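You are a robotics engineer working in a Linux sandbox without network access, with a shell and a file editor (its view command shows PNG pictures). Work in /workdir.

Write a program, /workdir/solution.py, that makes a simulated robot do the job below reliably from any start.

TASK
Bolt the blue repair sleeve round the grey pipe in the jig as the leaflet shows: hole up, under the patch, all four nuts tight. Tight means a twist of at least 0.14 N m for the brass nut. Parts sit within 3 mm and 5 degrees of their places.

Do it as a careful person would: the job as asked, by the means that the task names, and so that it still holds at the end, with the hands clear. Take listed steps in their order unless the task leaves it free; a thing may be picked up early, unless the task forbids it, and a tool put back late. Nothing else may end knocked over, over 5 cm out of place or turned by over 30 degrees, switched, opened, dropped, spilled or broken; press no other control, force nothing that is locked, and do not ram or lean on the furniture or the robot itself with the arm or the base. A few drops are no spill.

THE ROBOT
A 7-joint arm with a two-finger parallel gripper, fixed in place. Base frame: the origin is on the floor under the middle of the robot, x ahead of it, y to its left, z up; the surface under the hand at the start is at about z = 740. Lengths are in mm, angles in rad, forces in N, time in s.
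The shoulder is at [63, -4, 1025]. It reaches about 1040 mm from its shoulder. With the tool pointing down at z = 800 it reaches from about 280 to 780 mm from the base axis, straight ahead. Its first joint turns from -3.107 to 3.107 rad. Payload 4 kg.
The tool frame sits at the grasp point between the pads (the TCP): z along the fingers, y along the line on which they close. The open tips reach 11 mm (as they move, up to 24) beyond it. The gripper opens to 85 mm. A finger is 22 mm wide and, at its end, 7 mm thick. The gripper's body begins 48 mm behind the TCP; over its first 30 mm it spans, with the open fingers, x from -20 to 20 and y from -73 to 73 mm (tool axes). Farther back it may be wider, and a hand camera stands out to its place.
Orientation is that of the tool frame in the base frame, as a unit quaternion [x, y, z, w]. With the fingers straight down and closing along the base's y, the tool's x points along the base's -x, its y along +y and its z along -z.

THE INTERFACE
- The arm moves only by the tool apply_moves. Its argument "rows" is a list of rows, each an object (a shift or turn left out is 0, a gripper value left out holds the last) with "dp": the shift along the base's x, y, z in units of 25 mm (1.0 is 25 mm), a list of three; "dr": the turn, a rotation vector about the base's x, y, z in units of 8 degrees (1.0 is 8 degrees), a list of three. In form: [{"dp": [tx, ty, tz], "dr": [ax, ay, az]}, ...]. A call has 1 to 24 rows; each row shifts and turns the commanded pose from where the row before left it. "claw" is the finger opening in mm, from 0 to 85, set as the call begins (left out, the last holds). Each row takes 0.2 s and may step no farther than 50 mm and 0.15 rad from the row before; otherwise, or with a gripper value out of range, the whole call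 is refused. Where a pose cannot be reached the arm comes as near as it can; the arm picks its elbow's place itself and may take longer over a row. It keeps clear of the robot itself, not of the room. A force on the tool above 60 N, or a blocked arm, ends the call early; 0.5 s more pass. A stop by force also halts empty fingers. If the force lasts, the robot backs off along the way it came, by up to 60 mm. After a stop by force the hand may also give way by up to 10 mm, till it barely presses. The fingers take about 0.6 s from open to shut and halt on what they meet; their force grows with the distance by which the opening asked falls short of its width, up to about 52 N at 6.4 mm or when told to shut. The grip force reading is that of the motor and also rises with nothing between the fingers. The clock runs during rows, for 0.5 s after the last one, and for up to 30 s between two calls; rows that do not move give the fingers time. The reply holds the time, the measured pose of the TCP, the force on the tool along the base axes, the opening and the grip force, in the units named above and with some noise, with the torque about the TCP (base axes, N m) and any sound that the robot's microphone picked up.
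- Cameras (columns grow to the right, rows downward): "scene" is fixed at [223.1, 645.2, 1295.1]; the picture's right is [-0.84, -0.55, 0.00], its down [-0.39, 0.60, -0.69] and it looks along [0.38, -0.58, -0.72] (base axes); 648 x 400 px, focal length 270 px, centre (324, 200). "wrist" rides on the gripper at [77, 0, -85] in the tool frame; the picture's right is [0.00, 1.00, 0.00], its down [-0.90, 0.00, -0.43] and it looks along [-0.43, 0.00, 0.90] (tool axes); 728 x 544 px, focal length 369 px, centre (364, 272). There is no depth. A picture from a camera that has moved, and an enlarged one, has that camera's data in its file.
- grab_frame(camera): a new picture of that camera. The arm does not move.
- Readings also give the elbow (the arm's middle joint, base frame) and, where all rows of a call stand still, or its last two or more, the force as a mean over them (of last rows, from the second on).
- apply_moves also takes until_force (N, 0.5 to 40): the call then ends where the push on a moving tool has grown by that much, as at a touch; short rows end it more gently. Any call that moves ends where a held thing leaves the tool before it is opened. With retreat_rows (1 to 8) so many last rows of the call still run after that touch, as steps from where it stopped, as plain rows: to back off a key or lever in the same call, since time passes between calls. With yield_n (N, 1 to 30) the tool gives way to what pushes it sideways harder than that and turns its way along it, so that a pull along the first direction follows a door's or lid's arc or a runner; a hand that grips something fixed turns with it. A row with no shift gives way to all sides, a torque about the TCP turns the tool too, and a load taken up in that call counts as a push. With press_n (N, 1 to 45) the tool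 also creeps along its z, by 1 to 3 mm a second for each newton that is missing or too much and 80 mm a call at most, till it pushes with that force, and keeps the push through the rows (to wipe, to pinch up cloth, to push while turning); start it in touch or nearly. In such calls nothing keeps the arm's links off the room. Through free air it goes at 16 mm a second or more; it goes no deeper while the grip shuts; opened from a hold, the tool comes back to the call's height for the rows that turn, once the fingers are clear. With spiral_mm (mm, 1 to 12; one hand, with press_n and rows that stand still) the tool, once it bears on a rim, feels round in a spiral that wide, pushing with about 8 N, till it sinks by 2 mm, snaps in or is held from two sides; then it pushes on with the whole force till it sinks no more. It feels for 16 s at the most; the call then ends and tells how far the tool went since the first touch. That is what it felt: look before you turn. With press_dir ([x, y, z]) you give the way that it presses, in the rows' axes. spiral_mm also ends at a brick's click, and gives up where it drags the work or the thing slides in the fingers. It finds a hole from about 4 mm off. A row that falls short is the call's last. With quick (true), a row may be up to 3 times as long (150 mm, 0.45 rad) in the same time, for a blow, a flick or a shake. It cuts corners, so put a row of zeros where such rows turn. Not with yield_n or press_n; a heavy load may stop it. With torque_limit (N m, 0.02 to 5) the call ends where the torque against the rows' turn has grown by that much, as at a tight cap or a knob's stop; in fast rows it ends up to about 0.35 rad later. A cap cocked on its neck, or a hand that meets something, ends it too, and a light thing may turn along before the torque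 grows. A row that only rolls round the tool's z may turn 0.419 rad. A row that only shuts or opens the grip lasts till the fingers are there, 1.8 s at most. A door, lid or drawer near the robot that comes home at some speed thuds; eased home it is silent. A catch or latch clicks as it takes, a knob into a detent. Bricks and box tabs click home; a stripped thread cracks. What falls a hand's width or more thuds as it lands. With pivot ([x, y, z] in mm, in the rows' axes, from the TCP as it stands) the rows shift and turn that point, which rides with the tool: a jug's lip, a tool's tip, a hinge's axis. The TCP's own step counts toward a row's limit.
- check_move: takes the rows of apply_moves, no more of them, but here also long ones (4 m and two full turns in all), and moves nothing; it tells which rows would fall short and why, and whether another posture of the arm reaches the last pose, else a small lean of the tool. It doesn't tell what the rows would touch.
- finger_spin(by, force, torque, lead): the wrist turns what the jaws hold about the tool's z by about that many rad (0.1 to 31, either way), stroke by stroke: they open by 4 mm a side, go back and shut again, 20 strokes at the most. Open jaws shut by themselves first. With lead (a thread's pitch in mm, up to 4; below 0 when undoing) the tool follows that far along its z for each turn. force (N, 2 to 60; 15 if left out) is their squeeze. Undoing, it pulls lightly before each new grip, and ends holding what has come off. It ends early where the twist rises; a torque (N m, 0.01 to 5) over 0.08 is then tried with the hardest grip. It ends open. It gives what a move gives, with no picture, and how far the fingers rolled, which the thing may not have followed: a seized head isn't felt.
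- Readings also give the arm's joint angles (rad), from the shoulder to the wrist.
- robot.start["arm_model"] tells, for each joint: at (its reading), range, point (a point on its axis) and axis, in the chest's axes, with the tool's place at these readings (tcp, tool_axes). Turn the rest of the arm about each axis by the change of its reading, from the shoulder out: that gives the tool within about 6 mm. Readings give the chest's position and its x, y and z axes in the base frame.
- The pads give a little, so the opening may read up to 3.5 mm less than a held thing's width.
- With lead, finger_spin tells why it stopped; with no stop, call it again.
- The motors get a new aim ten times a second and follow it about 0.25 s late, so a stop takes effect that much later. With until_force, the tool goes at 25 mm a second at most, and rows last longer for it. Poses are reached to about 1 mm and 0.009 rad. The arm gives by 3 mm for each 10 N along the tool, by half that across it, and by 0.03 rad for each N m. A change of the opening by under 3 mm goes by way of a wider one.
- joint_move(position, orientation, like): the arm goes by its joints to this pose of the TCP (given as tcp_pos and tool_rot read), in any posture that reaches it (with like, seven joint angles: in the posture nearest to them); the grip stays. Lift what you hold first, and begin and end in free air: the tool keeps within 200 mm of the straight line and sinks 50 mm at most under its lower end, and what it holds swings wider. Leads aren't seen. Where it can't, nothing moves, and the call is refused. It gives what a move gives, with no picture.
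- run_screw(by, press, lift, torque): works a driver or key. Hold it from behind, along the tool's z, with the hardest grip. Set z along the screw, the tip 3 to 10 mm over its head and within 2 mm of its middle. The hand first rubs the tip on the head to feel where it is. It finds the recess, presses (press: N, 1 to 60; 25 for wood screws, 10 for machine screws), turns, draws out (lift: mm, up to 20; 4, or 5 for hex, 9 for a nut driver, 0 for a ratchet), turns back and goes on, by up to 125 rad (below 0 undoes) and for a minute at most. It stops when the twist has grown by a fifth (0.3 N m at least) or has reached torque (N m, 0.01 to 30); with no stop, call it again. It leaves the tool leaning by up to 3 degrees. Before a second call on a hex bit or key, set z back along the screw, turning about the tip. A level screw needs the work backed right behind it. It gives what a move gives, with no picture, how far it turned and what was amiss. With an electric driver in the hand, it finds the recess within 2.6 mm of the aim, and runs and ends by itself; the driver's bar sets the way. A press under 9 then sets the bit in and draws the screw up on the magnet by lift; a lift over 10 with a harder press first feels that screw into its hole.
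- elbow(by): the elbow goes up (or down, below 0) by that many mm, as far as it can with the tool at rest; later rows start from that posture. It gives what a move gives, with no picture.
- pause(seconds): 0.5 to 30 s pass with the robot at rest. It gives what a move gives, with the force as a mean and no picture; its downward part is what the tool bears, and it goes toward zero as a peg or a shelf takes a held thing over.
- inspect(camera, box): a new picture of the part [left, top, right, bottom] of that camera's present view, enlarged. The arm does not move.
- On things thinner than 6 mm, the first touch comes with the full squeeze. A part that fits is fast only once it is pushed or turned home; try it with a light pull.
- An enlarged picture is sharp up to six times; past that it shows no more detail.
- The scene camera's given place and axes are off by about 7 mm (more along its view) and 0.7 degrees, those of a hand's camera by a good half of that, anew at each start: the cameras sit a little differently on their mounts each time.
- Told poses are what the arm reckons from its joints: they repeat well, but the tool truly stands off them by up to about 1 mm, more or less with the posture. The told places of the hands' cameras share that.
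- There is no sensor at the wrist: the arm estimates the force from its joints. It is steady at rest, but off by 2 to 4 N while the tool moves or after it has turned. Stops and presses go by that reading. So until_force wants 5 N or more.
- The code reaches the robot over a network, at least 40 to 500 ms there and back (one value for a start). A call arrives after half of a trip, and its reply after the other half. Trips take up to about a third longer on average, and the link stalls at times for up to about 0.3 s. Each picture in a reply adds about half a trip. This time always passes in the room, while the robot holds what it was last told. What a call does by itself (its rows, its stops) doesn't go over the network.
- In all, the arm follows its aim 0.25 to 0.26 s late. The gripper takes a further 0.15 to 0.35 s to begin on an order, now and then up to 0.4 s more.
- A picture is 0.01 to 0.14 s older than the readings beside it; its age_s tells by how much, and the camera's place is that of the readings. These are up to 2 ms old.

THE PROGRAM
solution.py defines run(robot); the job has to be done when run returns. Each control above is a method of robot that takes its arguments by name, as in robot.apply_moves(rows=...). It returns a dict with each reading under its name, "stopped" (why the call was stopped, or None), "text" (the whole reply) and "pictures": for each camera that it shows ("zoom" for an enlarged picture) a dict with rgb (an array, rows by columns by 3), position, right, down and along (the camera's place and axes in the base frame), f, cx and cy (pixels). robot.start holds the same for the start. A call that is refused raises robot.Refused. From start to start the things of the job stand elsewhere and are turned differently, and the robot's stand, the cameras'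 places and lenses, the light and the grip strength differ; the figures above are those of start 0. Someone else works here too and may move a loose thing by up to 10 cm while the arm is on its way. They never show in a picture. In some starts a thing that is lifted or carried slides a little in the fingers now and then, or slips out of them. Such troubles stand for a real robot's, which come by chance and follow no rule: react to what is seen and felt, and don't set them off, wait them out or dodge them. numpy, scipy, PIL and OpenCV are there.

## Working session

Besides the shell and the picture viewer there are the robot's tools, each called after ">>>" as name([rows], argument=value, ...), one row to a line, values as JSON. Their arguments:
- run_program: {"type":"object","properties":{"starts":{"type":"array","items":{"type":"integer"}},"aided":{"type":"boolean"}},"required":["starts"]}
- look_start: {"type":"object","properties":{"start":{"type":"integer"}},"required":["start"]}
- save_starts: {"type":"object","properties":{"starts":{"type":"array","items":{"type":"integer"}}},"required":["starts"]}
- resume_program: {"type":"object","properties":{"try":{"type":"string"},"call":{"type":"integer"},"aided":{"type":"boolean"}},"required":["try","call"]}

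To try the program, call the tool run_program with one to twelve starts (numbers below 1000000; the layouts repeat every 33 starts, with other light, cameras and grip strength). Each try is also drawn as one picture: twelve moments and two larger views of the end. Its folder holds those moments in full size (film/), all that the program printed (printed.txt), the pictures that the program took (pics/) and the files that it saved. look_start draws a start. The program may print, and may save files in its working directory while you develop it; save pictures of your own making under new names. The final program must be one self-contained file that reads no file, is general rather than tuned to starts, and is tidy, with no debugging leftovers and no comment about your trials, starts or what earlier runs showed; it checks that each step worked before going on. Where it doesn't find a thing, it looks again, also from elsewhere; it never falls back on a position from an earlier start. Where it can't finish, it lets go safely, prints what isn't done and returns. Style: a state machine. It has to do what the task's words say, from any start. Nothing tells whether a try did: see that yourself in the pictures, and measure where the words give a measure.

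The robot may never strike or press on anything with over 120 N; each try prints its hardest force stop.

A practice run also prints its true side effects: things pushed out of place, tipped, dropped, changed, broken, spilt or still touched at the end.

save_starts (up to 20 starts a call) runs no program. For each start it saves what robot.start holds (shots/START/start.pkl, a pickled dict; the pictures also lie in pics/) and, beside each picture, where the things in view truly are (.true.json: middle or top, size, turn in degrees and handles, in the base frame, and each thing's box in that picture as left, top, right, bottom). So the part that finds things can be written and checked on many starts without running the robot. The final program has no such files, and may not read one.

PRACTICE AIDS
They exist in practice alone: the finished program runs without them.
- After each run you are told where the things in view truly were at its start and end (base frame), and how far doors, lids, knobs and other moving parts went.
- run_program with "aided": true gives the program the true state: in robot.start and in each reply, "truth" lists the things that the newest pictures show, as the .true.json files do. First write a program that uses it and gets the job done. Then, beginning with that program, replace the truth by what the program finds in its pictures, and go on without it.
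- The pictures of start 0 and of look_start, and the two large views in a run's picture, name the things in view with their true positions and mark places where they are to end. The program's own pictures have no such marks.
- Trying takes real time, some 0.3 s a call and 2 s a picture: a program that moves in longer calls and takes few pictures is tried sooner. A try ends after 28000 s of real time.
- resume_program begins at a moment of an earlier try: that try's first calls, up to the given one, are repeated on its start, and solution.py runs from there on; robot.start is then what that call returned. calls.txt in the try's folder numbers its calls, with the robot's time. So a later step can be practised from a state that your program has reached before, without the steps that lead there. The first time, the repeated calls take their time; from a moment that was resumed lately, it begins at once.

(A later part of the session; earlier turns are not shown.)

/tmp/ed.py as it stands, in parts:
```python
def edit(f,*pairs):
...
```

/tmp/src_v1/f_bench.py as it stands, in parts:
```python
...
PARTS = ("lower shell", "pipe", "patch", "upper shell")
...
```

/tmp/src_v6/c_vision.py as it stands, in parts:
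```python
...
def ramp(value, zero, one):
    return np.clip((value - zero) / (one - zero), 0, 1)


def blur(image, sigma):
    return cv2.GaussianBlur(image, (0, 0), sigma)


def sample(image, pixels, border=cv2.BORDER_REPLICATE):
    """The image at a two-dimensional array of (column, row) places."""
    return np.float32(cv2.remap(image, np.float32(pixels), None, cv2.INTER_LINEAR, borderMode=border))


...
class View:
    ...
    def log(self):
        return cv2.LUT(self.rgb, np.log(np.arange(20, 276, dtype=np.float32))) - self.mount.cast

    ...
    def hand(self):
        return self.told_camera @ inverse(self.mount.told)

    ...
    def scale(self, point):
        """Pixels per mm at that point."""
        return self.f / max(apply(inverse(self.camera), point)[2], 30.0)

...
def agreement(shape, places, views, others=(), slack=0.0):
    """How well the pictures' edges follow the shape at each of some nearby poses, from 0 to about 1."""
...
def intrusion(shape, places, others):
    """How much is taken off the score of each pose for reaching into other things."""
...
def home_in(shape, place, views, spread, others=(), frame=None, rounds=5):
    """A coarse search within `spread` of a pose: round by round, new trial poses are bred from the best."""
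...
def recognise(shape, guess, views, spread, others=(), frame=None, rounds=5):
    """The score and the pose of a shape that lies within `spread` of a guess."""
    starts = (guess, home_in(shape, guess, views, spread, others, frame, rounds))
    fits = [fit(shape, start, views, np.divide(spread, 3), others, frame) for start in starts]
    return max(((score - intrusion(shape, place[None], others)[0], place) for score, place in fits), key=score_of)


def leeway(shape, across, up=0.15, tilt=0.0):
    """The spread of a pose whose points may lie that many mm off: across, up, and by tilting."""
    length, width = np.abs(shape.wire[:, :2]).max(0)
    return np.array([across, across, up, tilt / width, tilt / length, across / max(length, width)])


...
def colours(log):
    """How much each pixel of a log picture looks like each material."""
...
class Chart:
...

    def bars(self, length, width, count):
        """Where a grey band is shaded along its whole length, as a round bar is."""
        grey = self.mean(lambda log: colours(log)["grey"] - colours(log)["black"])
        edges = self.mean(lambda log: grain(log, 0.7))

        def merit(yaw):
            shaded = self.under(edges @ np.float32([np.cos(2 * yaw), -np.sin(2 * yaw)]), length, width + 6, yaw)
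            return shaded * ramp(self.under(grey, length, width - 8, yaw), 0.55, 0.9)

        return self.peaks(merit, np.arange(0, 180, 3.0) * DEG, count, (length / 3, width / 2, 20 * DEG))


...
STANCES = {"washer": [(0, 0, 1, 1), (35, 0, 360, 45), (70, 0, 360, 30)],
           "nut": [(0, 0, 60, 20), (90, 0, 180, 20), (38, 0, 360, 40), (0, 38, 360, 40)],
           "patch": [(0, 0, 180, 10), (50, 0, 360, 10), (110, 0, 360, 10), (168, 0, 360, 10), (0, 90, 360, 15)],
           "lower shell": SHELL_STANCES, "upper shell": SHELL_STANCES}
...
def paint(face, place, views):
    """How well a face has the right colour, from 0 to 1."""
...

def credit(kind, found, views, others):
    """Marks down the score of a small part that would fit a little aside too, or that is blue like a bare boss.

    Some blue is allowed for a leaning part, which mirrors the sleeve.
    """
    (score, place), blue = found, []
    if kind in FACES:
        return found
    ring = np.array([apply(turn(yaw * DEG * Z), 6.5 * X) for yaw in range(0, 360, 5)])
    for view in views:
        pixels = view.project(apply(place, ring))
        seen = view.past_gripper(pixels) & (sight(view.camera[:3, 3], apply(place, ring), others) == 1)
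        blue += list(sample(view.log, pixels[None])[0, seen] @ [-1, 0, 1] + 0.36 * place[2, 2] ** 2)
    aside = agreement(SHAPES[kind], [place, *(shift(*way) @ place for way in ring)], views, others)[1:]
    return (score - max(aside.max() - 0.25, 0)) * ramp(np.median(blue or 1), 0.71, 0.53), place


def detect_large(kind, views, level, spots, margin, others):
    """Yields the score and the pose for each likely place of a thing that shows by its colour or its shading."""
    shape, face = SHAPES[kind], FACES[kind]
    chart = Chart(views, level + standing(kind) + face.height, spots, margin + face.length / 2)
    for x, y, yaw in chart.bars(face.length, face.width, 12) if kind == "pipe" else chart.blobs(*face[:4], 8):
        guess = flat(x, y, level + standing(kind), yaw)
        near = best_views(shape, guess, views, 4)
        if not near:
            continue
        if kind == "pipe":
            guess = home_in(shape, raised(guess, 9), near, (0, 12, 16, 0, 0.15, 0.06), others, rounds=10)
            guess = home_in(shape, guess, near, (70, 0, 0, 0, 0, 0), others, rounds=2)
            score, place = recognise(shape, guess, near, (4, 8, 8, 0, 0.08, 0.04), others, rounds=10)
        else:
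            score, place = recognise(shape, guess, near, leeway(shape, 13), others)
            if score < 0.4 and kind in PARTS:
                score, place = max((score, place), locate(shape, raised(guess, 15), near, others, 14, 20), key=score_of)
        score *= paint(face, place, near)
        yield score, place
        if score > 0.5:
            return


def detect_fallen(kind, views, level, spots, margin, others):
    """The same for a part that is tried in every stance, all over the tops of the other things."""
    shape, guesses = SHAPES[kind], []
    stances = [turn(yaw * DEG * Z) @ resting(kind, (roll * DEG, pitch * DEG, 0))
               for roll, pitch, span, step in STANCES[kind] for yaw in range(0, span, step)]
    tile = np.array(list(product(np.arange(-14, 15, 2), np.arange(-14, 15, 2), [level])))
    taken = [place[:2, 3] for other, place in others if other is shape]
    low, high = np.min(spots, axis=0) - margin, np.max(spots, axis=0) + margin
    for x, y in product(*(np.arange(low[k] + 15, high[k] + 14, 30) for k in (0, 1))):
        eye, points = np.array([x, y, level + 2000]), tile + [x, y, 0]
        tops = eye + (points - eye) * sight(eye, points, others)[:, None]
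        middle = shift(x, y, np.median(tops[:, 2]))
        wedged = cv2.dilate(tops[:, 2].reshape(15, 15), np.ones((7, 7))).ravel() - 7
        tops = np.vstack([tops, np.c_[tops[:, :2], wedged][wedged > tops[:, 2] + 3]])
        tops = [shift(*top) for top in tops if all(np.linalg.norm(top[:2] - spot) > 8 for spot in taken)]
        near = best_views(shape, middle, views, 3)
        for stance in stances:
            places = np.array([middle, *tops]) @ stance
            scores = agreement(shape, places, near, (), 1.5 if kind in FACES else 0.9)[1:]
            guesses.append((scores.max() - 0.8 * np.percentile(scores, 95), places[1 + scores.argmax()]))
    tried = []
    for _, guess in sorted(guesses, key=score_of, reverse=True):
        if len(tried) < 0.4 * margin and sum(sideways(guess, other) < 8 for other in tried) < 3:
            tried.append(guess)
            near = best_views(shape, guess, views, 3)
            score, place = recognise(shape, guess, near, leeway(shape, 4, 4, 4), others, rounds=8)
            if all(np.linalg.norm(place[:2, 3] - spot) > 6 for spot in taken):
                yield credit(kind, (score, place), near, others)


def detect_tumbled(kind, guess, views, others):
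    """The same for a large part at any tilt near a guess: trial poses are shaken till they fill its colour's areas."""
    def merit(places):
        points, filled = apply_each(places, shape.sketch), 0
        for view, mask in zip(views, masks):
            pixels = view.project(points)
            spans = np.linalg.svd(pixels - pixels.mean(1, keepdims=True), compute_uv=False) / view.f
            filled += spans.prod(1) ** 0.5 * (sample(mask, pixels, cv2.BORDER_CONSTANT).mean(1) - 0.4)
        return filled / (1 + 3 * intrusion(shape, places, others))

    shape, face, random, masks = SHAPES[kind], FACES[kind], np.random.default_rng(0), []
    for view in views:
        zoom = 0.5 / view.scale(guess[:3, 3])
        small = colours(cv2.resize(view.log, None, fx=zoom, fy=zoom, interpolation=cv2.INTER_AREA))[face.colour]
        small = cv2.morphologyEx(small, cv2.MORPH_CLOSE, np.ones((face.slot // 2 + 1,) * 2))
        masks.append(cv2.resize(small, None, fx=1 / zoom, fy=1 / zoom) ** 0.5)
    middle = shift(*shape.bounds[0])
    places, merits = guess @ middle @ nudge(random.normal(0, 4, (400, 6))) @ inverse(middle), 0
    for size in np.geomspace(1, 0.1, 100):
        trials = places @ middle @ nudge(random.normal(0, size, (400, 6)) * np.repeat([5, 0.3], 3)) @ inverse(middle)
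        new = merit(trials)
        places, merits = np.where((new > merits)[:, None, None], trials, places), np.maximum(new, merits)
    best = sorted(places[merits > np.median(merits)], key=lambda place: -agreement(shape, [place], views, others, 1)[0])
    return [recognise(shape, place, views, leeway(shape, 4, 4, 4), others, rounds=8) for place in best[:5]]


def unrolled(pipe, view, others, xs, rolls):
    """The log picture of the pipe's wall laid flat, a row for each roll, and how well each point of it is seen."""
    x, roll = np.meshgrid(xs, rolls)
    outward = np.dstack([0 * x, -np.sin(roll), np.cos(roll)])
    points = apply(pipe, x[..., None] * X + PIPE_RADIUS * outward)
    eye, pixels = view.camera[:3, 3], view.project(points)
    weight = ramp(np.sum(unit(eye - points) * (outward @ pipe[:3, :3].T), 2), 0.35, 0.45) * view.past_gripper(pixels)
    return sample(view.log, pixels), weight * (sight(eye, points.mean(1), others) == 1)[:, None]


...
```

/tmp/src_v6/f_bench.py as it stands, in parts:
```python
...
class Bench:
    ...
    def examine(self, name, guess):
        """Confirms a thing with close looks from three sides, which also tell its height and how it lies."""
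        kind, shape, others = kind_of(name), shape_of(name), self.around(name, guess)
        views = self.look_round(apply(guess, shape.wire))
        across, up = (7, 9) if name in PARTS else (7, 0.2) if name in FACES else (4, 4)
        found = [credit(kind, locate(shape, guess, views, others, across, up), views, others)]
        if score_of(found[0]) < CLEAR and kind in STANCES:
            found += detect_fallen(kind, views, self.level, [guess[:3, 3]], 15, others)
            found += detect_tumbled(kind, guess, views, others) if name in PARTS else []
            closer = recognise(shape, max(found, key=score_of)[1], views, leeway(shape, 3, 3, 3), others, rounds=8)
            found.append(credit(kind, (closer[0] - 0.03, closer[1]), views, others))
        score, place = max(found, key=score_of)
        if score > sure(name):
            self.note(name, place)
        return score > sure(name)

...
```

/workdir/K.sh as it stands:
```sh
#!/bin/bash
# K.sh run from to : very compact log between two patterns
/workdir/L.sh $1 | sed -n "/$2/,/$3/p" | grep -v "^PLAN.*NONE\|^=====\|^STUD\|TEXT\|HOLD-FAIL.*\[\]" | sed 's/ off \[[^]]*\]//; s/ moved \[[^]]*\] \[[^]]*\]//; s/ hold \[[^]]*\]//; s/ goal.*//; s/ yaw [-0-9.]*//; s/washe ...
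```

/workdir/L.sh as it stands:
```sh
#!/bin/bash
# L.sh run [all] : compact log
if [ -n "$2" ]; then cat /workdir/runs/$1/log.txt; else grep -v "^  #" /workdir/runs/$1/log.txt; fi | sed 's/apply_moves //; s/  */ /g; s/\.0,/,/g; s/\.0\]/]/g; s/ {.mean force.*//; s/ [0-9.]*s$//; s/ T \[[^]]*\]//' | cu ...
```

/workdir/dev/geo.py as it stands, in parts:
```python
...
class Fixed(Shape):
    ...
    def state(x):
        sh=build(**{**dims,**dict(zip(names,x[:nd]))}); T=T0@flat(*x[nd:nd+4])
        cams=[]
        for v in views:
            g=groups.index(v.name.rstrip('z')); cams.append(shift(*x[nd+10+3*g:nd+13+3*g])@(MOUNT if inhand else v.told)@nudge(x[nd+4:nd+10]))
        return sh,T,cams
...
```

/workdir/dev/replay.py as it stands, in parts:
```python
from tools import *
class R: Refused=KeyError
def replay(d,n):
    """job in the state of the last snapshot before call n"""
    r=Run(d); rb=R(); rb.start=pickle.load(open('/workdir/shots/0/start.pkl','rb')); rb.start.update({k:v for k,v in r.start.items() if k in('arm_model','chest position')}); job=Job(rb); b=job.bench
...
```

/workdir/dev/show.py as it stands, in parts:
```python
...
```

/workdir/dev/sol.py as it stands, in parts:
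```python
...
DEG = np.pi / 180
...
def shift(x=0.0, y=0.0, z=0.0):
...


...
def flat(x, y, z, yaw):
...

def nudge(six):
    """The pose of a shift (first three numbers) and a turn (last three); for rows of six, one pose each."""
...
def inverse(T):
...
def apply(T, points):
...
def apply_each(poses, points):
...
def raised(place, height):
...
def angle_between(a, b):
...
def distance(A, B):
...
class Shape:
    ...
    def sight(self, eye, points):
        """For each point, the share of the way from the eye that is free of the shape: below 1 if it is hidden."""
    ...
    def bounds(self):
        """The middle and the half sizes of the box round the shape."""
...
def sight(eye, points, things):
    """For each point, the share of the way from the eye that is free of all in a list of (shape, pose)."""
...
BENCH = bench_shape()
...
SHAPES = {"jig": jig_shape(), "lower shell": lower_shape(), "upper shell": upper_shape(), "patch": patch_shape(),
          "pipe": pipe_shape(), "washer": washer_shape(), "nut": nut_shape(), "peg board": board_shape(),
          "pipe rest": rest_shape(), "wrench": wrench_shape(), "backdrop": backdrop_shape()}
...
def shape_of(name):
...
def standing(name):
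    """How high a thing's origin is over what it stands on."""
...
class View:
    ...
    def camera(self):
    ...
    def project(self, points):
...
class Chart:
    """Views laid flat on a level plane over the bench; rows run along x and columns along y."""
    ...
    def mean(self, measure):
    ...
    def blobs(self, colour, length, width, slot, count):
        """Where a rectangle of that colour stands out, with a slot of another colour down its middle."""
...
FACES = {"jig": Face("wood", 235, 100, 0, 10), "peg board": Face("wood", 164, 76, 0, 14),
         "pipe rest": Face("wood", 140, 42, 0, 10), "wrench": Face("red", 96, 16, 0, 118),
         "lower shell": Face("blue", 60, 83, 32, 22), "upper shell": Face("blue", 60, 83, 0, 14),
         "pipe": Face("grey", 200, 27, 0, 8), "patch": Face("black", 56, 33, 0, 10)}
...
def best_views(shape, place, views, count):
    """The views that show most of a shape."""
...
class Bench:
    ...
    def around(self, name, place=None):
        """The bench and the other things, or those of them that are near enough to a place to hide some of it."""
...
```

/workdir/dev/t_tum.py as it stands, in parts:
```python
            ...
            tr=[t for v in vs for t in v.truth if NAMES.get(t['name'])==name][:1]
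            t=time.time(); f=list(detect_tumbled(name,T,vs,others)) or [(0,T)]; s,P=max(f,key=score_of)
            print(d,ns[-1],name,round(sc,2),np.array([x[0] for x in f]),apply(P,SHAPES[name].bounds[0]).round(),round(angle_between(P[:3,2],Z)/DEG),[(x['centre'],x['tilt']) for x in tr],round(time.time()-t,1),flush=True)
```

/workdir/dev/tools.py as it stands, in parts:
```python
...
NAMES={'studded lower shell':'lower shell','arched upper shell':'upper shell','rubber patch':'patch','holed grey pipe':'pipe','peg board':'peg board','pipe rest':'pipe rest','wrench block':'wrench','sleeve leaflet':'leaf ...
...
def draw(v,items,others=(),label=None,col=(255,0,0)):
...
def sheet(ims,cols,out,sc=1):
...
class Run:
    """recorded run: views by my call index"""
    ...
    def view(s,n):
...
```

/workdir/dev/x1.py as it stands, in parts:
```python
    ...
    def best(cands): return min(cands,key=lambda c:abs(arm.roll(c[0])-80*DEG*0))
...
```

```bash
cd /workdir; ./K.sh 015_start198 INJECT "not to be found"; for s in 203 205 208; do ./K.sh 015_start$s "INJECT drop patch" "no grip"; done
```

```text
INJECT drop lower shell 0.001 [440.81 131.63 819 ]
TROUBLE the lower shell has left the fingers
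EXAMINE lower shell - 0.04 [437 163 772] t79 T [509, 199, 779] 141 t104 d=79 #83
DETECT lower shell [0.21, 0.11, 0.09, 0.09] [580 104 740] t0.0 T [509, 199, 779] 141 t104 d=118
EXAMINE lower shell - 0.18 [584 99 737] t0.0 T [509, 199, 779] 141 t104 d=124 #99
EXAMINE lower shell - 0.17 [585 99 744] t12 T [509, 199, 779] 141 t104 d=125 #107
DETECT lower shell [0.21, 0.11, 0.08, 0.04] [583 101 736] t0.0 T [509, 199, 779] 141 t104 d=123
EXAMINE lower shell - 0.21 [586 94 813] t174 T [509, 199, 779] 141 t104 d=130 #135
EXAMINE lower shell - 0.12 [628 115 793] t173 T [509, 199, 779] 141 t104 d=145 #143
TROUBLE the lower shell is not to be found
INJECT drop patch 0.8449139613553324 [670.12 256 849.97]
TROUBLE the patch has left the fingers
EXAMINE patch - 0.24 [462 399 736] t5.2 T [712, 243, 785] 97 t19 d=294 #172
DETECT patch [0.52, 0.39, 0.28, 0.2] [723 207 750] t60 T [712, 243, 785] 97 t19 d=37
EXAMINE patch + 0.48 [723 207 752] t62 T [712, 243, 785] 97 t19 d=37 #184
RAKE patch [723 207 752] t62 #184
TROUBLE no grip on the patch is free
INJECT drop patch 0.7314138568560241 [609.82 430.21 848.72]
TROUBLE the patch has left the fingers
EXAMINE patch - 0.17 [457 559 766] t83 T [625, 416, 777] -93 t49 d=220 #290
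DETECT patch [0.52, 0.5] [624 414 777] t45 T [625, 416, 777] -93 t49 d=2.0
EXAMINE patch + 0.61 [624 410 771] t49 T [625, 416, 777] -93 t49 d=5.4 #302
RAKE patch [624 410 771] t49 #302
EXAMINE patch + 0.66 [624 411 771] t48 T [624, 416, 776] -87 t49 d=4.4 #312
RAKE patch [624 411 771] t48 #312
EXAMINE patch + 0.63 [624 412 770] t47 T [623, 418, 776] -80 t47 d=5.3 #322
RAKE patch [624 412 770] t47 #322
EXAMINE patch + 0.60 [623 413 769] t44 T [622, 418, 775] -78 t45 d=4.8 #333
RAKE patch [623 413 769] t44 #333
EXAMINE patch + 0.58 [622 414 767] t39 T [621, 418, 774] -82 t40 d=3.8 #343
RAKE patch [622 414 767] t39 #343
EXAMINE patch + 0.58 [622 415 766] t37 T [622, 419, 773] -80 t38 d=3.6 #353
RAKE patch [622 415 766] t37 #353
TROUBLE no grip on the patch is free
INJECT drop patch 0.797497912332413 [583.72 404.72 849.43]
TROUBLE the patch has left the fingers
EXAMINE patch - 0.21 [479 519 766] t81 T [610, 416, 792] -74 t171 d=166 #183
DETECT patch [0.61, 0.29, 0.18, 0.13] [627 407 738] t0.0 T [610, 416, 792] -74 t171 d=19
EXAMINE patch + 0.65 [627 408 736] t5.4 T [610, 416, 792] -74 t171 d=18 #195
RAKE patch [627 408 736] t5.4 #195
TROUBLE no grip on the patch is free
```

```bash
cd /workdir/dev; export OMP_NUM_THREADS=1 OPENBLAS_NUM_THREADS=1; python3 - <<'E'
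from tools import *
for d,n in (('015_start198',91),('015_start203',184),('015_start205',302),('015_start208',195)):
    r=Run(d); print(d,[i for i in r.idx if n-9<i<=n])
E
python3 show.py 3 0.7 015_start198:87,89,91 015_start203:178,181,184 015_start205:296,299,302 015_start208:189,192,195
```

```text
015_start198 [83, 85, 87, 91]
015_start203 [176, 178, 180, 182, 184]
015_start205 [294, 296, 298, 300, 302]
015_start208 [187, 189, 191, 193, 195]
```

View /workdir/pics/m.png

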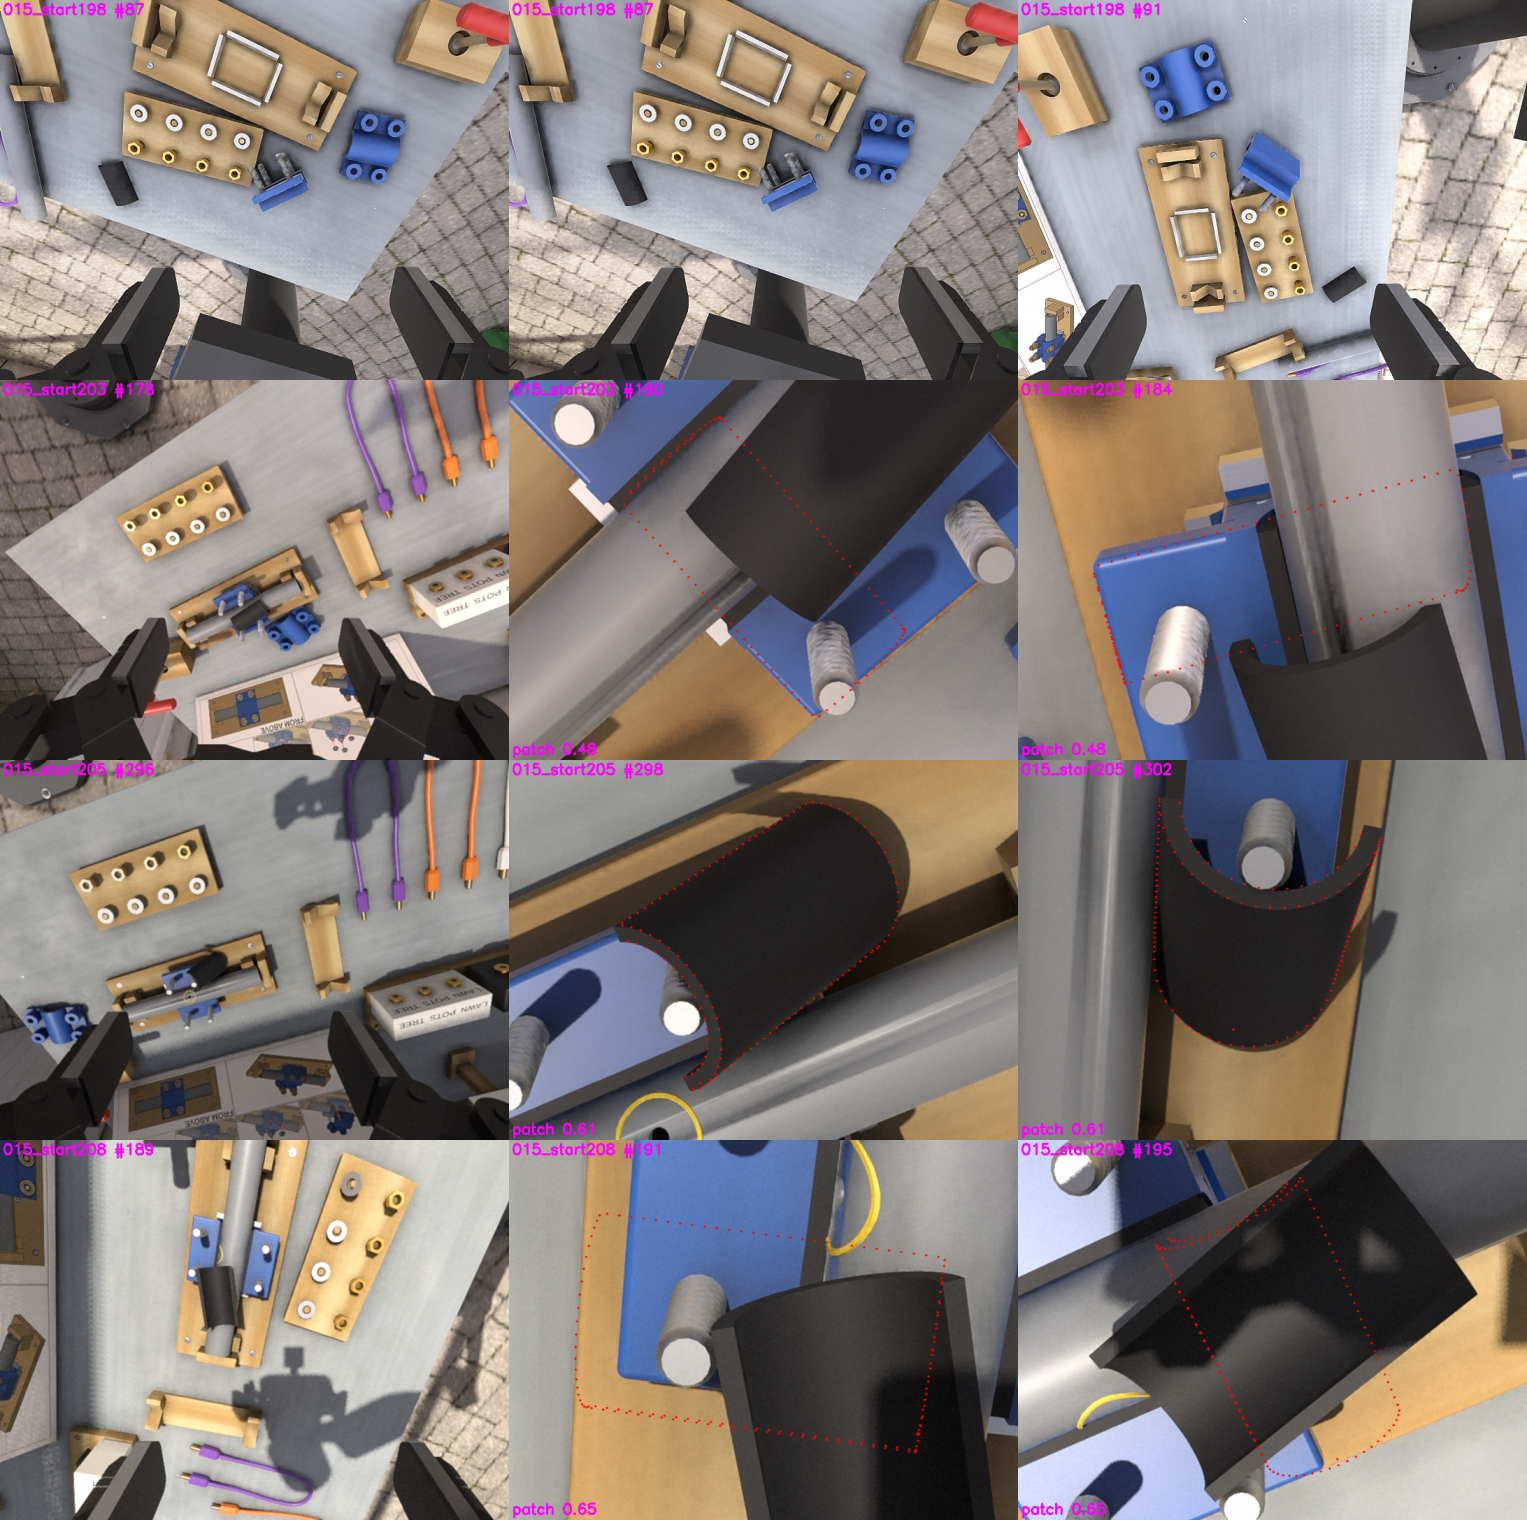

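```bash
cd /workdir/dev; export OMP_NUM_THREADS=1 OPENBLAS_NUM_THREADS=1
cat > /tmp/m.py <<'E'
import sys; sys.path.insert(0,'/workdir/dev')
from tools import *
from collections import defaultdict
S=defaultdict(list)
for d in sorted(glob.glob('/workdir/runs/01[25]_*')):
    r=Run(d); level=r.state['level']
    for ns,name,T,sc in r.state['fits']:
        if name in FACES and sc>.4:
            vs=[r.view(n) for n in ns]
            pl=[x for x in r.state['notes'] if x[1]<ns[0]][-1][2]['places']
            others=[(BENCH,shift(z=level))]+[(shape_of(k),p) for k,p in pl.items() if k not in(name,'backdrop') and distance(p,T)<220]
            P=apply(T,SHAPES[name].sketch)
            S[name].append((round(float(np.mean([(sight(v.camera[:3,3],P,others)==1) for v in vs])),2),d[-3:],ns[-1]))
for k in S: print(k,len(S[k]),sorted(S[k])[:9])
E
timeout 550 python3 /tmp/m.py
```

```text
lower shell 190 [(0.26, '201', 285), (0.6, '107', 168), (0.61, '211', 261), (0.61, '218', 294), (0.62, '211', 300), (0.63, '108', 186), (0.63, '218', 271), (0.64, '109', 332), (0.64, '218', 244)]
upper shell 149 [(0.71, '108', 469), (0.76, 't99', 434), (0.78, '116', 427), (0.8, '107', 394), (0.81, '101', 630), (0.81, '102', 387), (0.82, '109', 573), (0.82, '113', 1141), (0.83, '111', 542)]
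pipe 323 [(0.69, '108', 447), (0.69, '108', 455), (0.7, '101', 604), (0.7, '101', 616), (0.7, '101', 618), (0.7, '102', 369), (0.7, '102', 377), (0.7, '107', 372), (0.7, '107', 380)]
patch 177 [(0.1, '203', 184), (0.12, '208', 207), (0.13, '208', 195), (0.16, '208', 201), (0.18, '203', 196), (0.19, '203', 190), (0.71, '109', 331), (0.73, '109', 351), (0.86, '211', 299)]
peg board 4 [(0.54, '113', 304), (0.54, '113', 319), (0.56, '113', 333), (0.78, '113', 395)]
```

```bash
cd /workdir/dev; export OMP_NUM_THREADS=1 OPENBLAS_NUM_THREADS=1
cat > /tmp/e1.py <<'E'
import sys; sys.path.insert(0,'/workdir/dev')
from ed import edit
edit('c_vision.py',('def credit(','    ring = np'),'''def credit(kind, found, views, others):
    """Marks down a patch that would be buried, and a small part that would fit aside too or is blue like a bare boss.

    Some blue is allowed for a leaning part, which mirrors the sleeve.
    """
    (score, place), blue = found, []
    if kind == "patch":
        shown = [sight(view.camera[:3, 3], apply(place, SHAPES[kind].sketch), others) == 1 for view in views]
        score *= ramp(np.mean(shown), 0.15, 0.5)
    if kind in FACES:
        return score, place
''',('        if kind == "pipe":\n            guess = home_in','        yield score, place\n'),'''        if kind == "pipe":
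            guess = home_in(shape, raised(guess, 9), near, (0, 12, 16, 0, 0.15, 0.06), others, rounds=10)
            guess = home_in(shape, guess, near, (70, 0, 0, 0, 0, 0), others, rounds=2)
            score, place = recognise(shape, guess, near, (4, 8, 8, 0, 0.08, 0.04), others, rounds=10)
        else:
            score, place = credit(kind, recognise(shape, guess, near, leeway(shape, 13), others), near, others)
        score *= paint(face, place, near)
        if score < 0.4 and kind in STANCES:
            score, place = max([(score, place), *detect_tumbled(kind, raised(guess, 15), near, others)], key=score_of)
''','''    return [recognise(shape, place, views, leeway(shape, 4, 4, 4), others, rounds=8) for place in best[:5]]
''','''    for place in best[:5]:
        yield credit(kind, recognise(shape, place, views, leeway(shape, 4, 4, 4), others, rounds=8), views, others)
''')
E
python3 /tmp/e1.py; ../build.sh
cat > t_wide.py <<'E'
# wide searches of recorded runs, redone offline
from replay import *
import re
for d in sys.argv[1:]:
    L=open(f'/workdir/runs/{d}/log.txt').read().split('\n'); seen=set()
    for i,l in enumerate(L):
        m=re.match(r'DETECT (patch|lower shell|upper shell|pipe) ',l)
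        ns=[int(x.split()[0][1:]) for x in L[:i] if re.match(r'\s+#\d+ (inspect|grab)',x)][-3:]
        if m and ns[-1]>70 and 'inspect' in [x for x in L[:i] if x.startswith('  #')][-1]:
            name=m.group(1); key=name+l.split('truth')[-1][:18]
            if key in seen: continue
            seen.add(key); r,job,b=replay(d,ns[0]); vs=[r.view(n) for n in ns]; b.places.pop(name,None)
            spots=[p[:2,3] for p in b.missing.get(name,[])] or [vs[1].hand[:2,3]]; t=time.time()
            f=sorted(detect_large(name,vs,b.level,spots,130,b.around(name)),key=score_of)[::-1]
            tr=[t for v in vs for t in v.truth if NAMES.get(t['name'])==name][:1]
            print(d[-3:],ns[-1],name,l.split(']')[0].split('[')[1][:10],'->',*[f'{s:.2f} d={np.linalg.norm(apply(P,SHAPES[name].bounds[0])-tr[0]["centre"]):.0f} t{angle_between(P[:3,2],Z)/DEG:.0f};' for s,P in f[:3] if tr],[x['tilt'] for x in tr],round(time.time()-t),'s',flush=True)
E
timeout 570 python3 t_wide.py 015_start{198,203,205,208,200} > /tmp/o1 & timeout 570 python3 t_wide.py 015_start{201,206,211,216,218} 014_start176; wait; cat /tmp/o1
```

```text
201 88 lower shell 0.54 -> 0.54 d=3 t7; [7] 16 s
201 127 pipe 0.58, 0.25 -> 0.58 d=3 t0; 0.25 d=43 t2; 0.22 d=63 t1; [33] 10 s
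201 161 pipe 0.55 -> 0.55 d=1 t4; [29] 2 s
201 272 upper shell 0.16, 0.14 -> 0.57 d=2 t0; [0] 18 s
206 88 pipe 0.46, 0.31 -> 0.46 d=2 t2; 0.31 d=120 t2; 0.27 d=119 t2; [20] 11 s
206 129 lower shell 0.48, 0.25 -> 0.53 d=3 t1; 0.48 d=2 t0; 0.13 d=117 t22; [0] 61 s
206 246 upper shell 0.46, 0.24 -> 0.47 d=2 t21; 0.47 d=2 t22; 0.47 d=2 t21; [22] 112 s
211 86 pipe 0.54 -> 0.54 d=1 t0; [23] 2 s
211 147 lower shell 0.52 -> 0.52 d=2 t0; [0] 1 s
211 283 upper shell 0.63 -> 0.63 d=1 t0; [0] 1 s
216 88 pipe 0.46, 0.45 -> 0.46 d=8 t3; 0.45 d=8 t4; 0.44 d=7 t2; [131] 12 s
216 134 lower shell 0.61 -> 0.61 d=1 t0; [0] 1 s
216 205 patch 0.52, 0.45 -> 0.53 d=1 t35; [37] 8 s
218 82 pipe 0.53, 0.28 -> 0.53 d=5 t2; 0.28 d=288 t3; 0.17 d=183 t4; [83] 4 s
218 163 lower shell 0.63 -> 0.63 d=2 t11; [11] 13 s
176 110 patch 0.47, 0.29 -> 0.45 d=2 t116; 0.45 d=2 t116; 0.45 d=2 t116; [115] 60 s
198 91 lower shell 0.21, 0.11 -> 0.25 d=119 t4; 0.20 d=119 t18; 0.20 d=119 t13; [104] 93 s
203 90 lower shell 0.63 -> 0.63 d=1 t0; [0] 19 s
203 122 pipe 0.55, 0.49 -> 0.55 d=2 t0; 0.49 d=5 t2; 0.21 d=40 t5; [41] 4 s
203 178 patch 0.52, 0.39 -> 0.64 d=2 t21; [19] 16 s
205 95 lower shell 0.61 -> 0.62 d=2 t0; [0] 17 s
205 146 pipe 0.4, 0.39, -> 0.42 d=7 t3; 0.40 d=13 t1; 0.39 d=12 t6; [24] 14 s
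205 225 patch 0.6, 0.29, -> 0.38 d=454 t24; 0.36 d=495 t88; 0.35 d=471 t25; [0] 47 s
205 296 patch 0.52, 0.5 -> 0.54 d=2 t50; [49] 12 s
208 92 lower shell 0.55 -> 0.55 d=2 t10; 0.32 d=1 t12; [9] 30 s
208 143 pipe 0.59, 0.41 -> 0.49 d=4 t6; 0.48 d=14 t4; 0.41 d=200 t7; [76] 12 s
208 189 patch 0.61, 0.29 -> 0.54 d=2 t170; 0.33 d=115 t89; 0.33 d=115 t104; [171] 34 s
200 96 lower shell 0.59 -> 0.59 d=1 t17; [17] 14 s
200 148 pipe 0.45, 0.41 -> 0.51 d=2 t2; [118] 2 s
200 205 patch 0.39, 0.28 -> 0.64 d=1 t2; 0.02 d=13 t174; [0] 28 s
200 240 upper shell 0.6 -> 0.60 d=1 t10; [10] 11 s
```

```bash
cd /workdir/dev; export OMP_NUM_THREADS=1 OPENBLAS_NUM_THREADS=1
cat > /tmp/m.py <<'E'
import sys; sys.path.insert(0,'/workdir/dev')
from replay import *
r,job,b=replay('015_start198',85); name='lower shell'; vs=[r.view(n) for n in (85,87,91)]; face=FACES[name]
spots=[p[:2,3] for p in b.missing[name]]
ch=Chart(vs,b.level+22,spots,160)
print(np.array(ch.blobs(*face[:4],8)).round().tolist()); B=ch.blobs('blue',60,60,0,4); print(np.array(B).round().tolist())
ims=[]
for x,y,yaw in B:
  if np.hypot(x-509,y-199)<40:
    g=flat(x,y,b.level+15,yaw); near=best_views(SHAPES[name],g,vs,4); f=list(detect_tumbled(name,g,near,b.around(name))); print(len(near),[(round(s,2),apply(P,SHAPES[name].bounds[0]).round().tolist(),round(angle_between(P[:3,2],Z)/DEG)) for s,P in f])
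    P=max(f,key=score_of)[1]
    for v in vs:
        c=v.project(np.array([509,199,779.])).astype(int); ims.append(draw(v,[(SHAPES[name],P)],b.around(name))[c[1]-75:c[1]+75,c[0]-100:c[0]+100])
sheet(ims,3,'/workdir/pics/m.png',.6)
E
timeout 550 python3 /tmp/m.py
```

```text
[[580.0, 104.0, 2.0], [634.0, 116.0, 2.0], [526.0, 94.0, 2.0], [602.0, 60.0, 0.0], [476.0, 162.0, 2.0], [572.0, 54.0, 0.0], [584.0, 148.0, 0.0], [552.0, 142.0, 0.0]]
[[592.0, 104.0, 0.0], [592.0, 104.0, 2.0], [562.0, 98.0, 0.0], [562.0, 98.0, 2.0]]Traceback (most recent call last):
  File "/tmp/m.py", line 14, in <module>
    sheet(ims,3,'/workdir/pics/m.png',.6)
    ~~~~~^^^^^^^^^^^^^^^^^^^^^^^^^^^^^^^^
  File "/workdir/dev/tools.py", line 19, in sheet
    cv2.imwrite(out,np.vstack([np.hstack(ims[i:i+cols]) for i in range(0,len(ims),cols)])[...,::-1])
                    ~~~~~~~~~^^^^^^^^^^^^^^^^^^^^^^^^^^^^^^^^^^^^^^^^^^^^^^^^^^^^^^^^^^^^
    return _nx.concatenate(arrs, 0, dtype=dtype, casting=casting)
           ~~~~~~~~~~~~~~~^^^^^^^^^^^^^^^^^^^^^^^^^^^^^^^^^^^^^^^
ValueError: need at least one array to concatenate
```

View /workdir/pics/m.png

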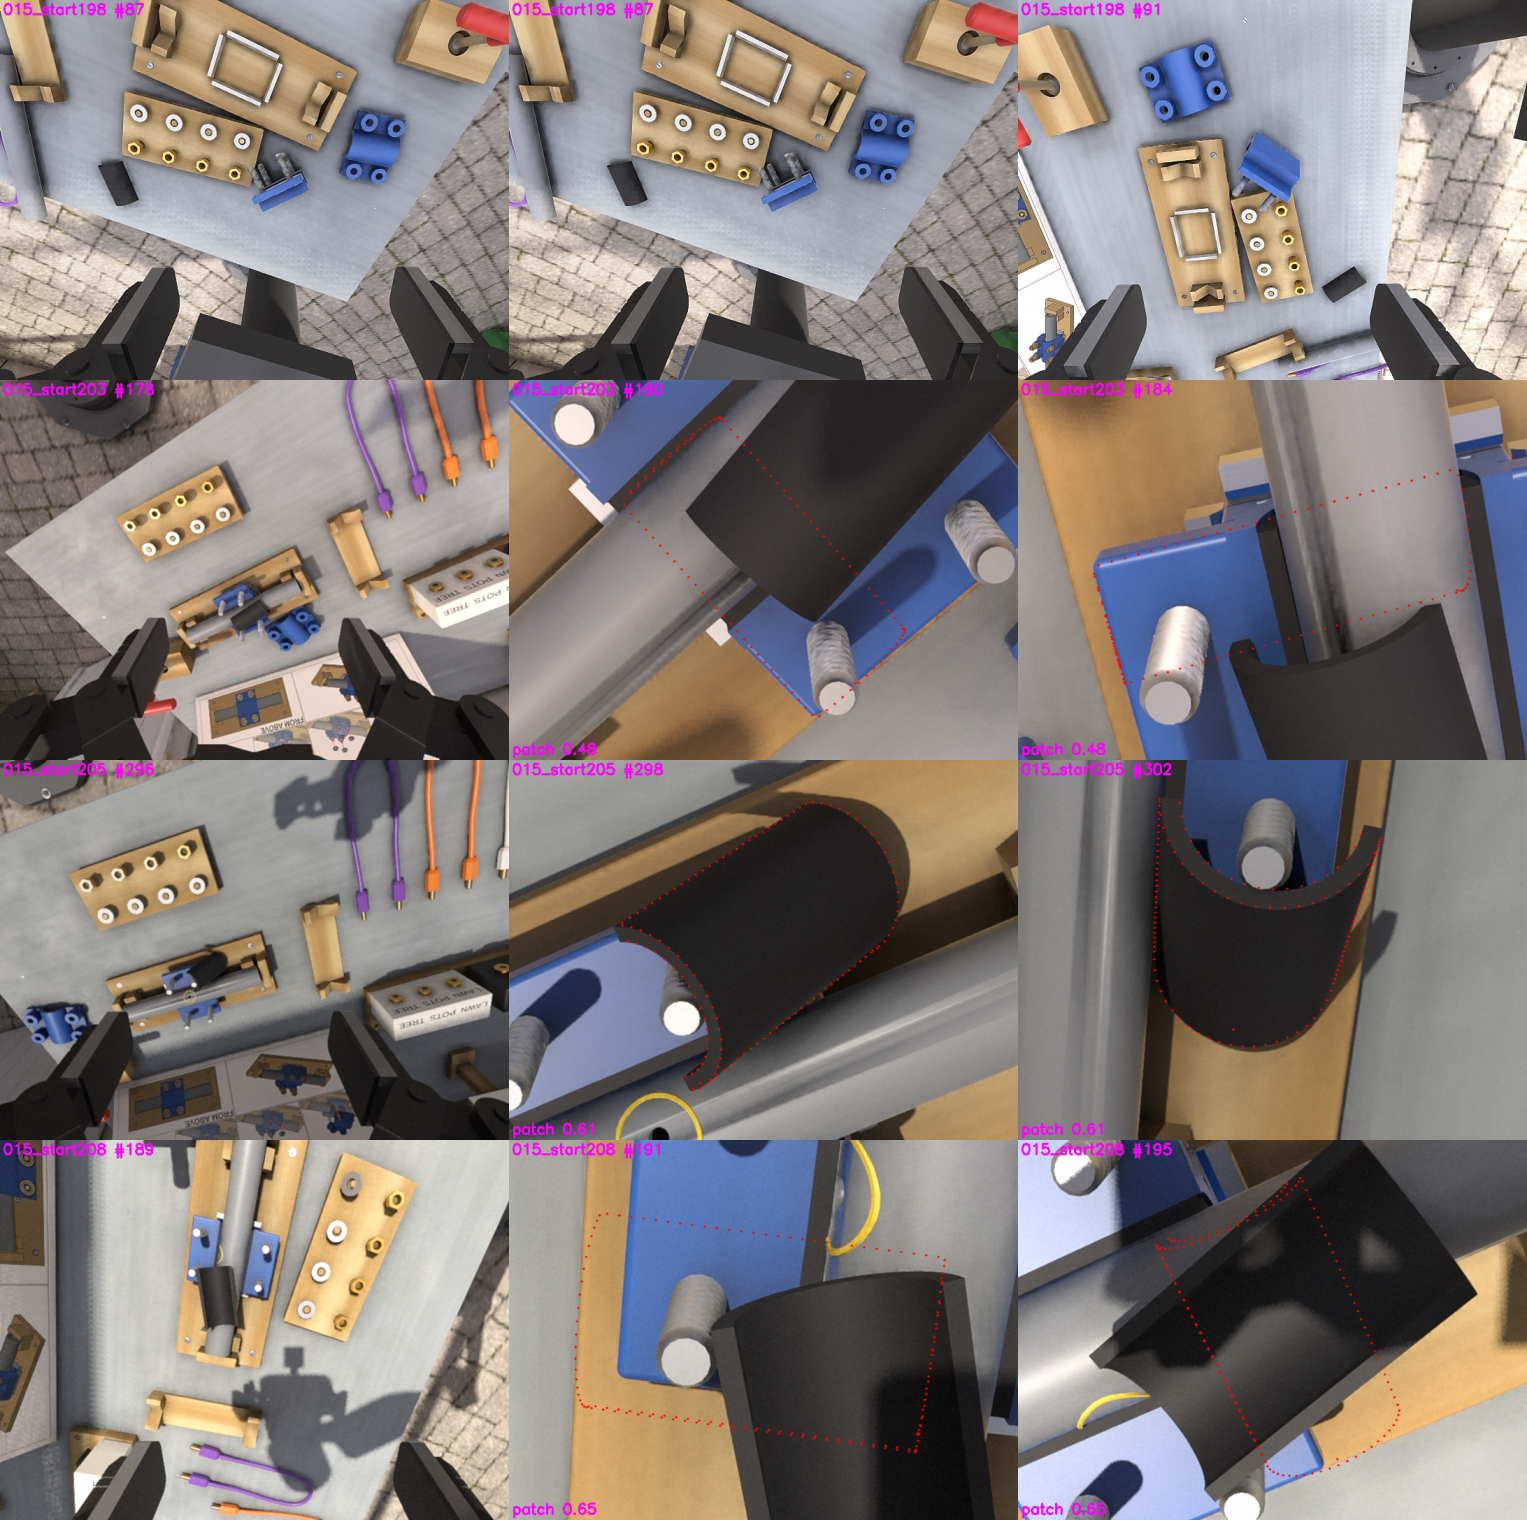

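```bash
cd /workdir/dev; export OMP_NUM_THREADS=1 OPENBLAS_NUM_THREADS=1
cat > /tmp/e1.py <<'E'
import sys; sys.path.insert(0,'/workdir/dev')
from ed import edit
edit('c_vision.py','''    def bars(self''','''    def heaps(self, colour, size, count):
        """Where there is much of that colour, in whatever shape."""
        image = blur(self.mean(lambda log: colours(log)[colour]), size / 4 / self.CELL)
        return self.peaks(lambda yaw: image, np.zeros(1), count, (size, size, np.pi))

    def bars(self''',('def detect_large','def detect_fallen'),'''def detect_upright(kind, guess, views, others):
    """The score and the pose of a large thing that stands near a guess; the pipe may lie on something."""
    shape, spread = SHAPES[kind], leeway(SHAPES[kind], 13)
    if kind == "pipe":
        guess = home_in(shape, raised(guess, 9), views, (0, 12, 16, 0, 0.15, 0.06), others, rounds=10)
        guess, spread = home_in(shape, guess, views, (70, 0, 0, 0, 0, 0), others, rounds=2), (4, 8, 8, 0, 0.08, 0.04)
    found = recognise(shape, guess, views, spread, others, rounds=10 if kind == "pipe" else 5)
    score, place = credit(kind, found, views, others)
    return score * paint(FACES[kind], place, views), place


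def detect_tumbled(kind, guess, views, others):
    """The same for a part at any tilt: trial poses are shaken till they fill the areas of its colour."""
    def merit(places):
        points, filled = apply_each(places, shape.sketch), 0
        for view, mask in zip(views, masks):
            pixels = view.project(points)
            spans = np.linalg.svd(pixels - pixels.mean(1, keepdims=True), compute_uv=False) / view.f
            filled += spans.prod(1) ** 0.5 * (sample(mask, pixels, cv2.BORDER_CONSTANT).mean(1) - 0.4)
        return filled / (1 + 3 * intrusion(shape, places, others))

    shape, face, random, masks = SHAPES[kind], FACES[kind], np.random.default_rng(0), []
    for view in views:
        zoom = 0.5 / view.scale(guess[:3, 3])
        small = colours(cv2.resize(view.log, None, fx=zoom, fy=zoom, interpolation=cv2.INTER_AREA))[face.colour]
        small = cv2.morphologyEx(small, cv2.MORPH_CLOSE, np.ones((face.slot // 2 + 1,) * 2))
        masks.append(cv2.resize(small, None, fx=1 / zoom, fy=1 / zoom) ** 0.5)
    middle = shift(*shape.bounds[0])
    places, merits = raised(guess, 10) @ middle @ nudge(random.normal(0, 6, (400, 6))) @ inverse(middle), -np.inf
    for size in np.geomspace(1, 0.1, 100):
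        trials = places @ middle @ nudge(random.normal(0, size, (400, 6)) * np.repeat([5, 0.3], 3)) @ inverse(middle)
        new = merit(trials)
        places, merits = np.where((new > merits)[:, None, None], trials, places), np.maximum(new, merits)
    best = sorted(places[merits > max(np.median(merits), 0)], key=lambda it: -agreement(shape, [it], views, others, 1))
    found = [recognise(shape, place, views, leeway(shape, 4, 4, 4), others, rounds=8) for place in best[:5]]
    return max([(0.0, guess)] + [credit(kind, it, views, others) for it in found], key=score_of)


def detect_large(kind, views, level, spots, margin, others):
    """Yields the score and the pose for each likely place of a thing that shows by its colour or its shading."""
    face, height = FACES[kind], level + standing(kind)
    chart = Chart(views, height + face.height, spots, margin + face.length / 2)
    peaks = chart.bars(face.length, face.width, 12) if kind == "pipe" else chart.blobs(*face[:4], 8)
    heaps = peaks[:3] + chart.heaps(face.colour, face.length, 3) if kind in STANCES else []
    for detector, (x, y, yaw) in [*product([detect_upright], peaks), *product([detect_tumbled], heaps)]:
        guess = flat(x, y, height, yaw)
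        near = best_views(SHAPES[kind], guess, views, 4)
        score, place = detector(kind, guess, near, others) if near else (0.0, guess)
        yield score, place
        if score > 0.5:
            return


''')
s=open('/workdir/src/c_vision.py').read(); i=s.rindex('def detect_tumbled'); j=s.index('def unrolled'); open('/workdir/src/c_vision.py','w').write(s[:i]+s[j:])
edit('f_bench.py','found += detect_tumbled(kind, guess, views, others) if name in PARTS else []','found += [detect_tumbled(kind, guess, views, others)] if name in PARTS else []')
E
python3 /tmp/e1.py; ../build.sh; sed -i 's/f=list(detect_tumbled(name,T,vs,others)) or \[(0,T)\]/f=[detect_tumbled(name,T,vs,others)]/' t_tum.py
sed -i "s/r'DETECT (patch|lower shell|upper shell|pipe) '/r'DETECT (patch|lower shell|upper shell) '/" t_wide.py
timeout 570 python3 t_wide.py 015_start{198,203,205,208,200} > /tmp/o1 & timeout 570 python3 t_wide.py 015_start{201,206,211,216,218} 014_start176; wait; cat /tmp/o1
```

```text
201 88 lower shell 0.54 -> 0.54 d=2 t6; 0.30 d=3 t5; 0.19 d=14 t0; [7] 33 s
201 272 upper shell 0.16, 0.14 -> 0.36 d=7 t12; 0.33 d=66 t169; 0.23 d=67 t8; [0] 108 s
206 129 lower shell 0.48, 0.25 -> 0.54 d=2 t0; 0.48 d=2 t0; 0.23 d=3 t0; [0] 18 s
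206 246 upper shell 0.46, 0.24 -> 0.46 d=3 t22; 0.46 d=1 t22; 0.46 d=1 t22; [22] 92 s
211 147 lower shell 0.52 -> 0.52 d=2 t0; [0] 1 s
211 283 upper shell 0.63 -> 0.63 d=1 t0; [0] 1 s
216 134 lower shell 0.61 -> 0.61 d=1 t0; [0] 1 s
216 205 patch 0.52, 0.45 -> 0.53 d=1 t36; 0.32 d=9 t0; 0.31 d=9 t0; [37] 12 s
218 163 lower shell 0.63 -> 0.63 d=1 t12; 0.25 d=6 t0; 0.24 d=154 t0; [11] 20 s
176 110 patch 0.47, 0.29 -> 0.45 d=2 t116; 0.45 d=2 t116; 0.45 d=2 t116; [115] 47 s
198 91 lower shell 0.21, 0.11 -> 0.38 d=1 t103; 0.26 d=120 t5; 0.23 d=123 t1; [104] 83 s
203 90 lower shell 0.63 -> 0.63 d=1 t0; 0.31 d=10 t0; 0.18 d=11 t0; [0] 20 s
203 178 patch 0.52, 0.39 -> 0.64 d=2 t21; 0.00 d=51 t0; -0.00 d=50 t0; [19] 16 s
205 95 lower shell 0.61 -> 0.62 d=2 t0; 0.19 d=17 t0; 0.13 d=18 t0; [0] 19 s
205 225 patch 0.6, 0.29, -> 0.37 d=495 t87; 0.36 d=495 t88; 0.34 d=469 t41; [0] 36 s
205 296 patch 0.52, 0.5 -> 0.54 d=2 t50; 0.39 d=33 t0; 0.33 d=33 t0; [49] 15 s
208 92 lower shell 0.55 -> 0.55 d=2 t10; 0.22 d=15 t0; 0.12 d=107 t0; [9] 21 s
208 189 patch 0.61, 0.29 -> 0.36 d=111 t104; 0.34 d=111 t105; 0.34 d=111 t104; [171] 55 s
200 96 lower shell 0.59 -> 0.59 d=1 t17; 0.19 d=10 t0; 0.16 d=133 t0; [17] 20 s
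200 205 patch 0.39, 0.28 -> 0.39 d=125 t95; 0.34 d=147 t112; 0.03 d=18 t142; [0] 78 s
200 240 upper shell 0.6 -> 0.60 d=1 t10; 0.36 d=7 t0; 0.26 d=6 t0; [10] 15 s
```

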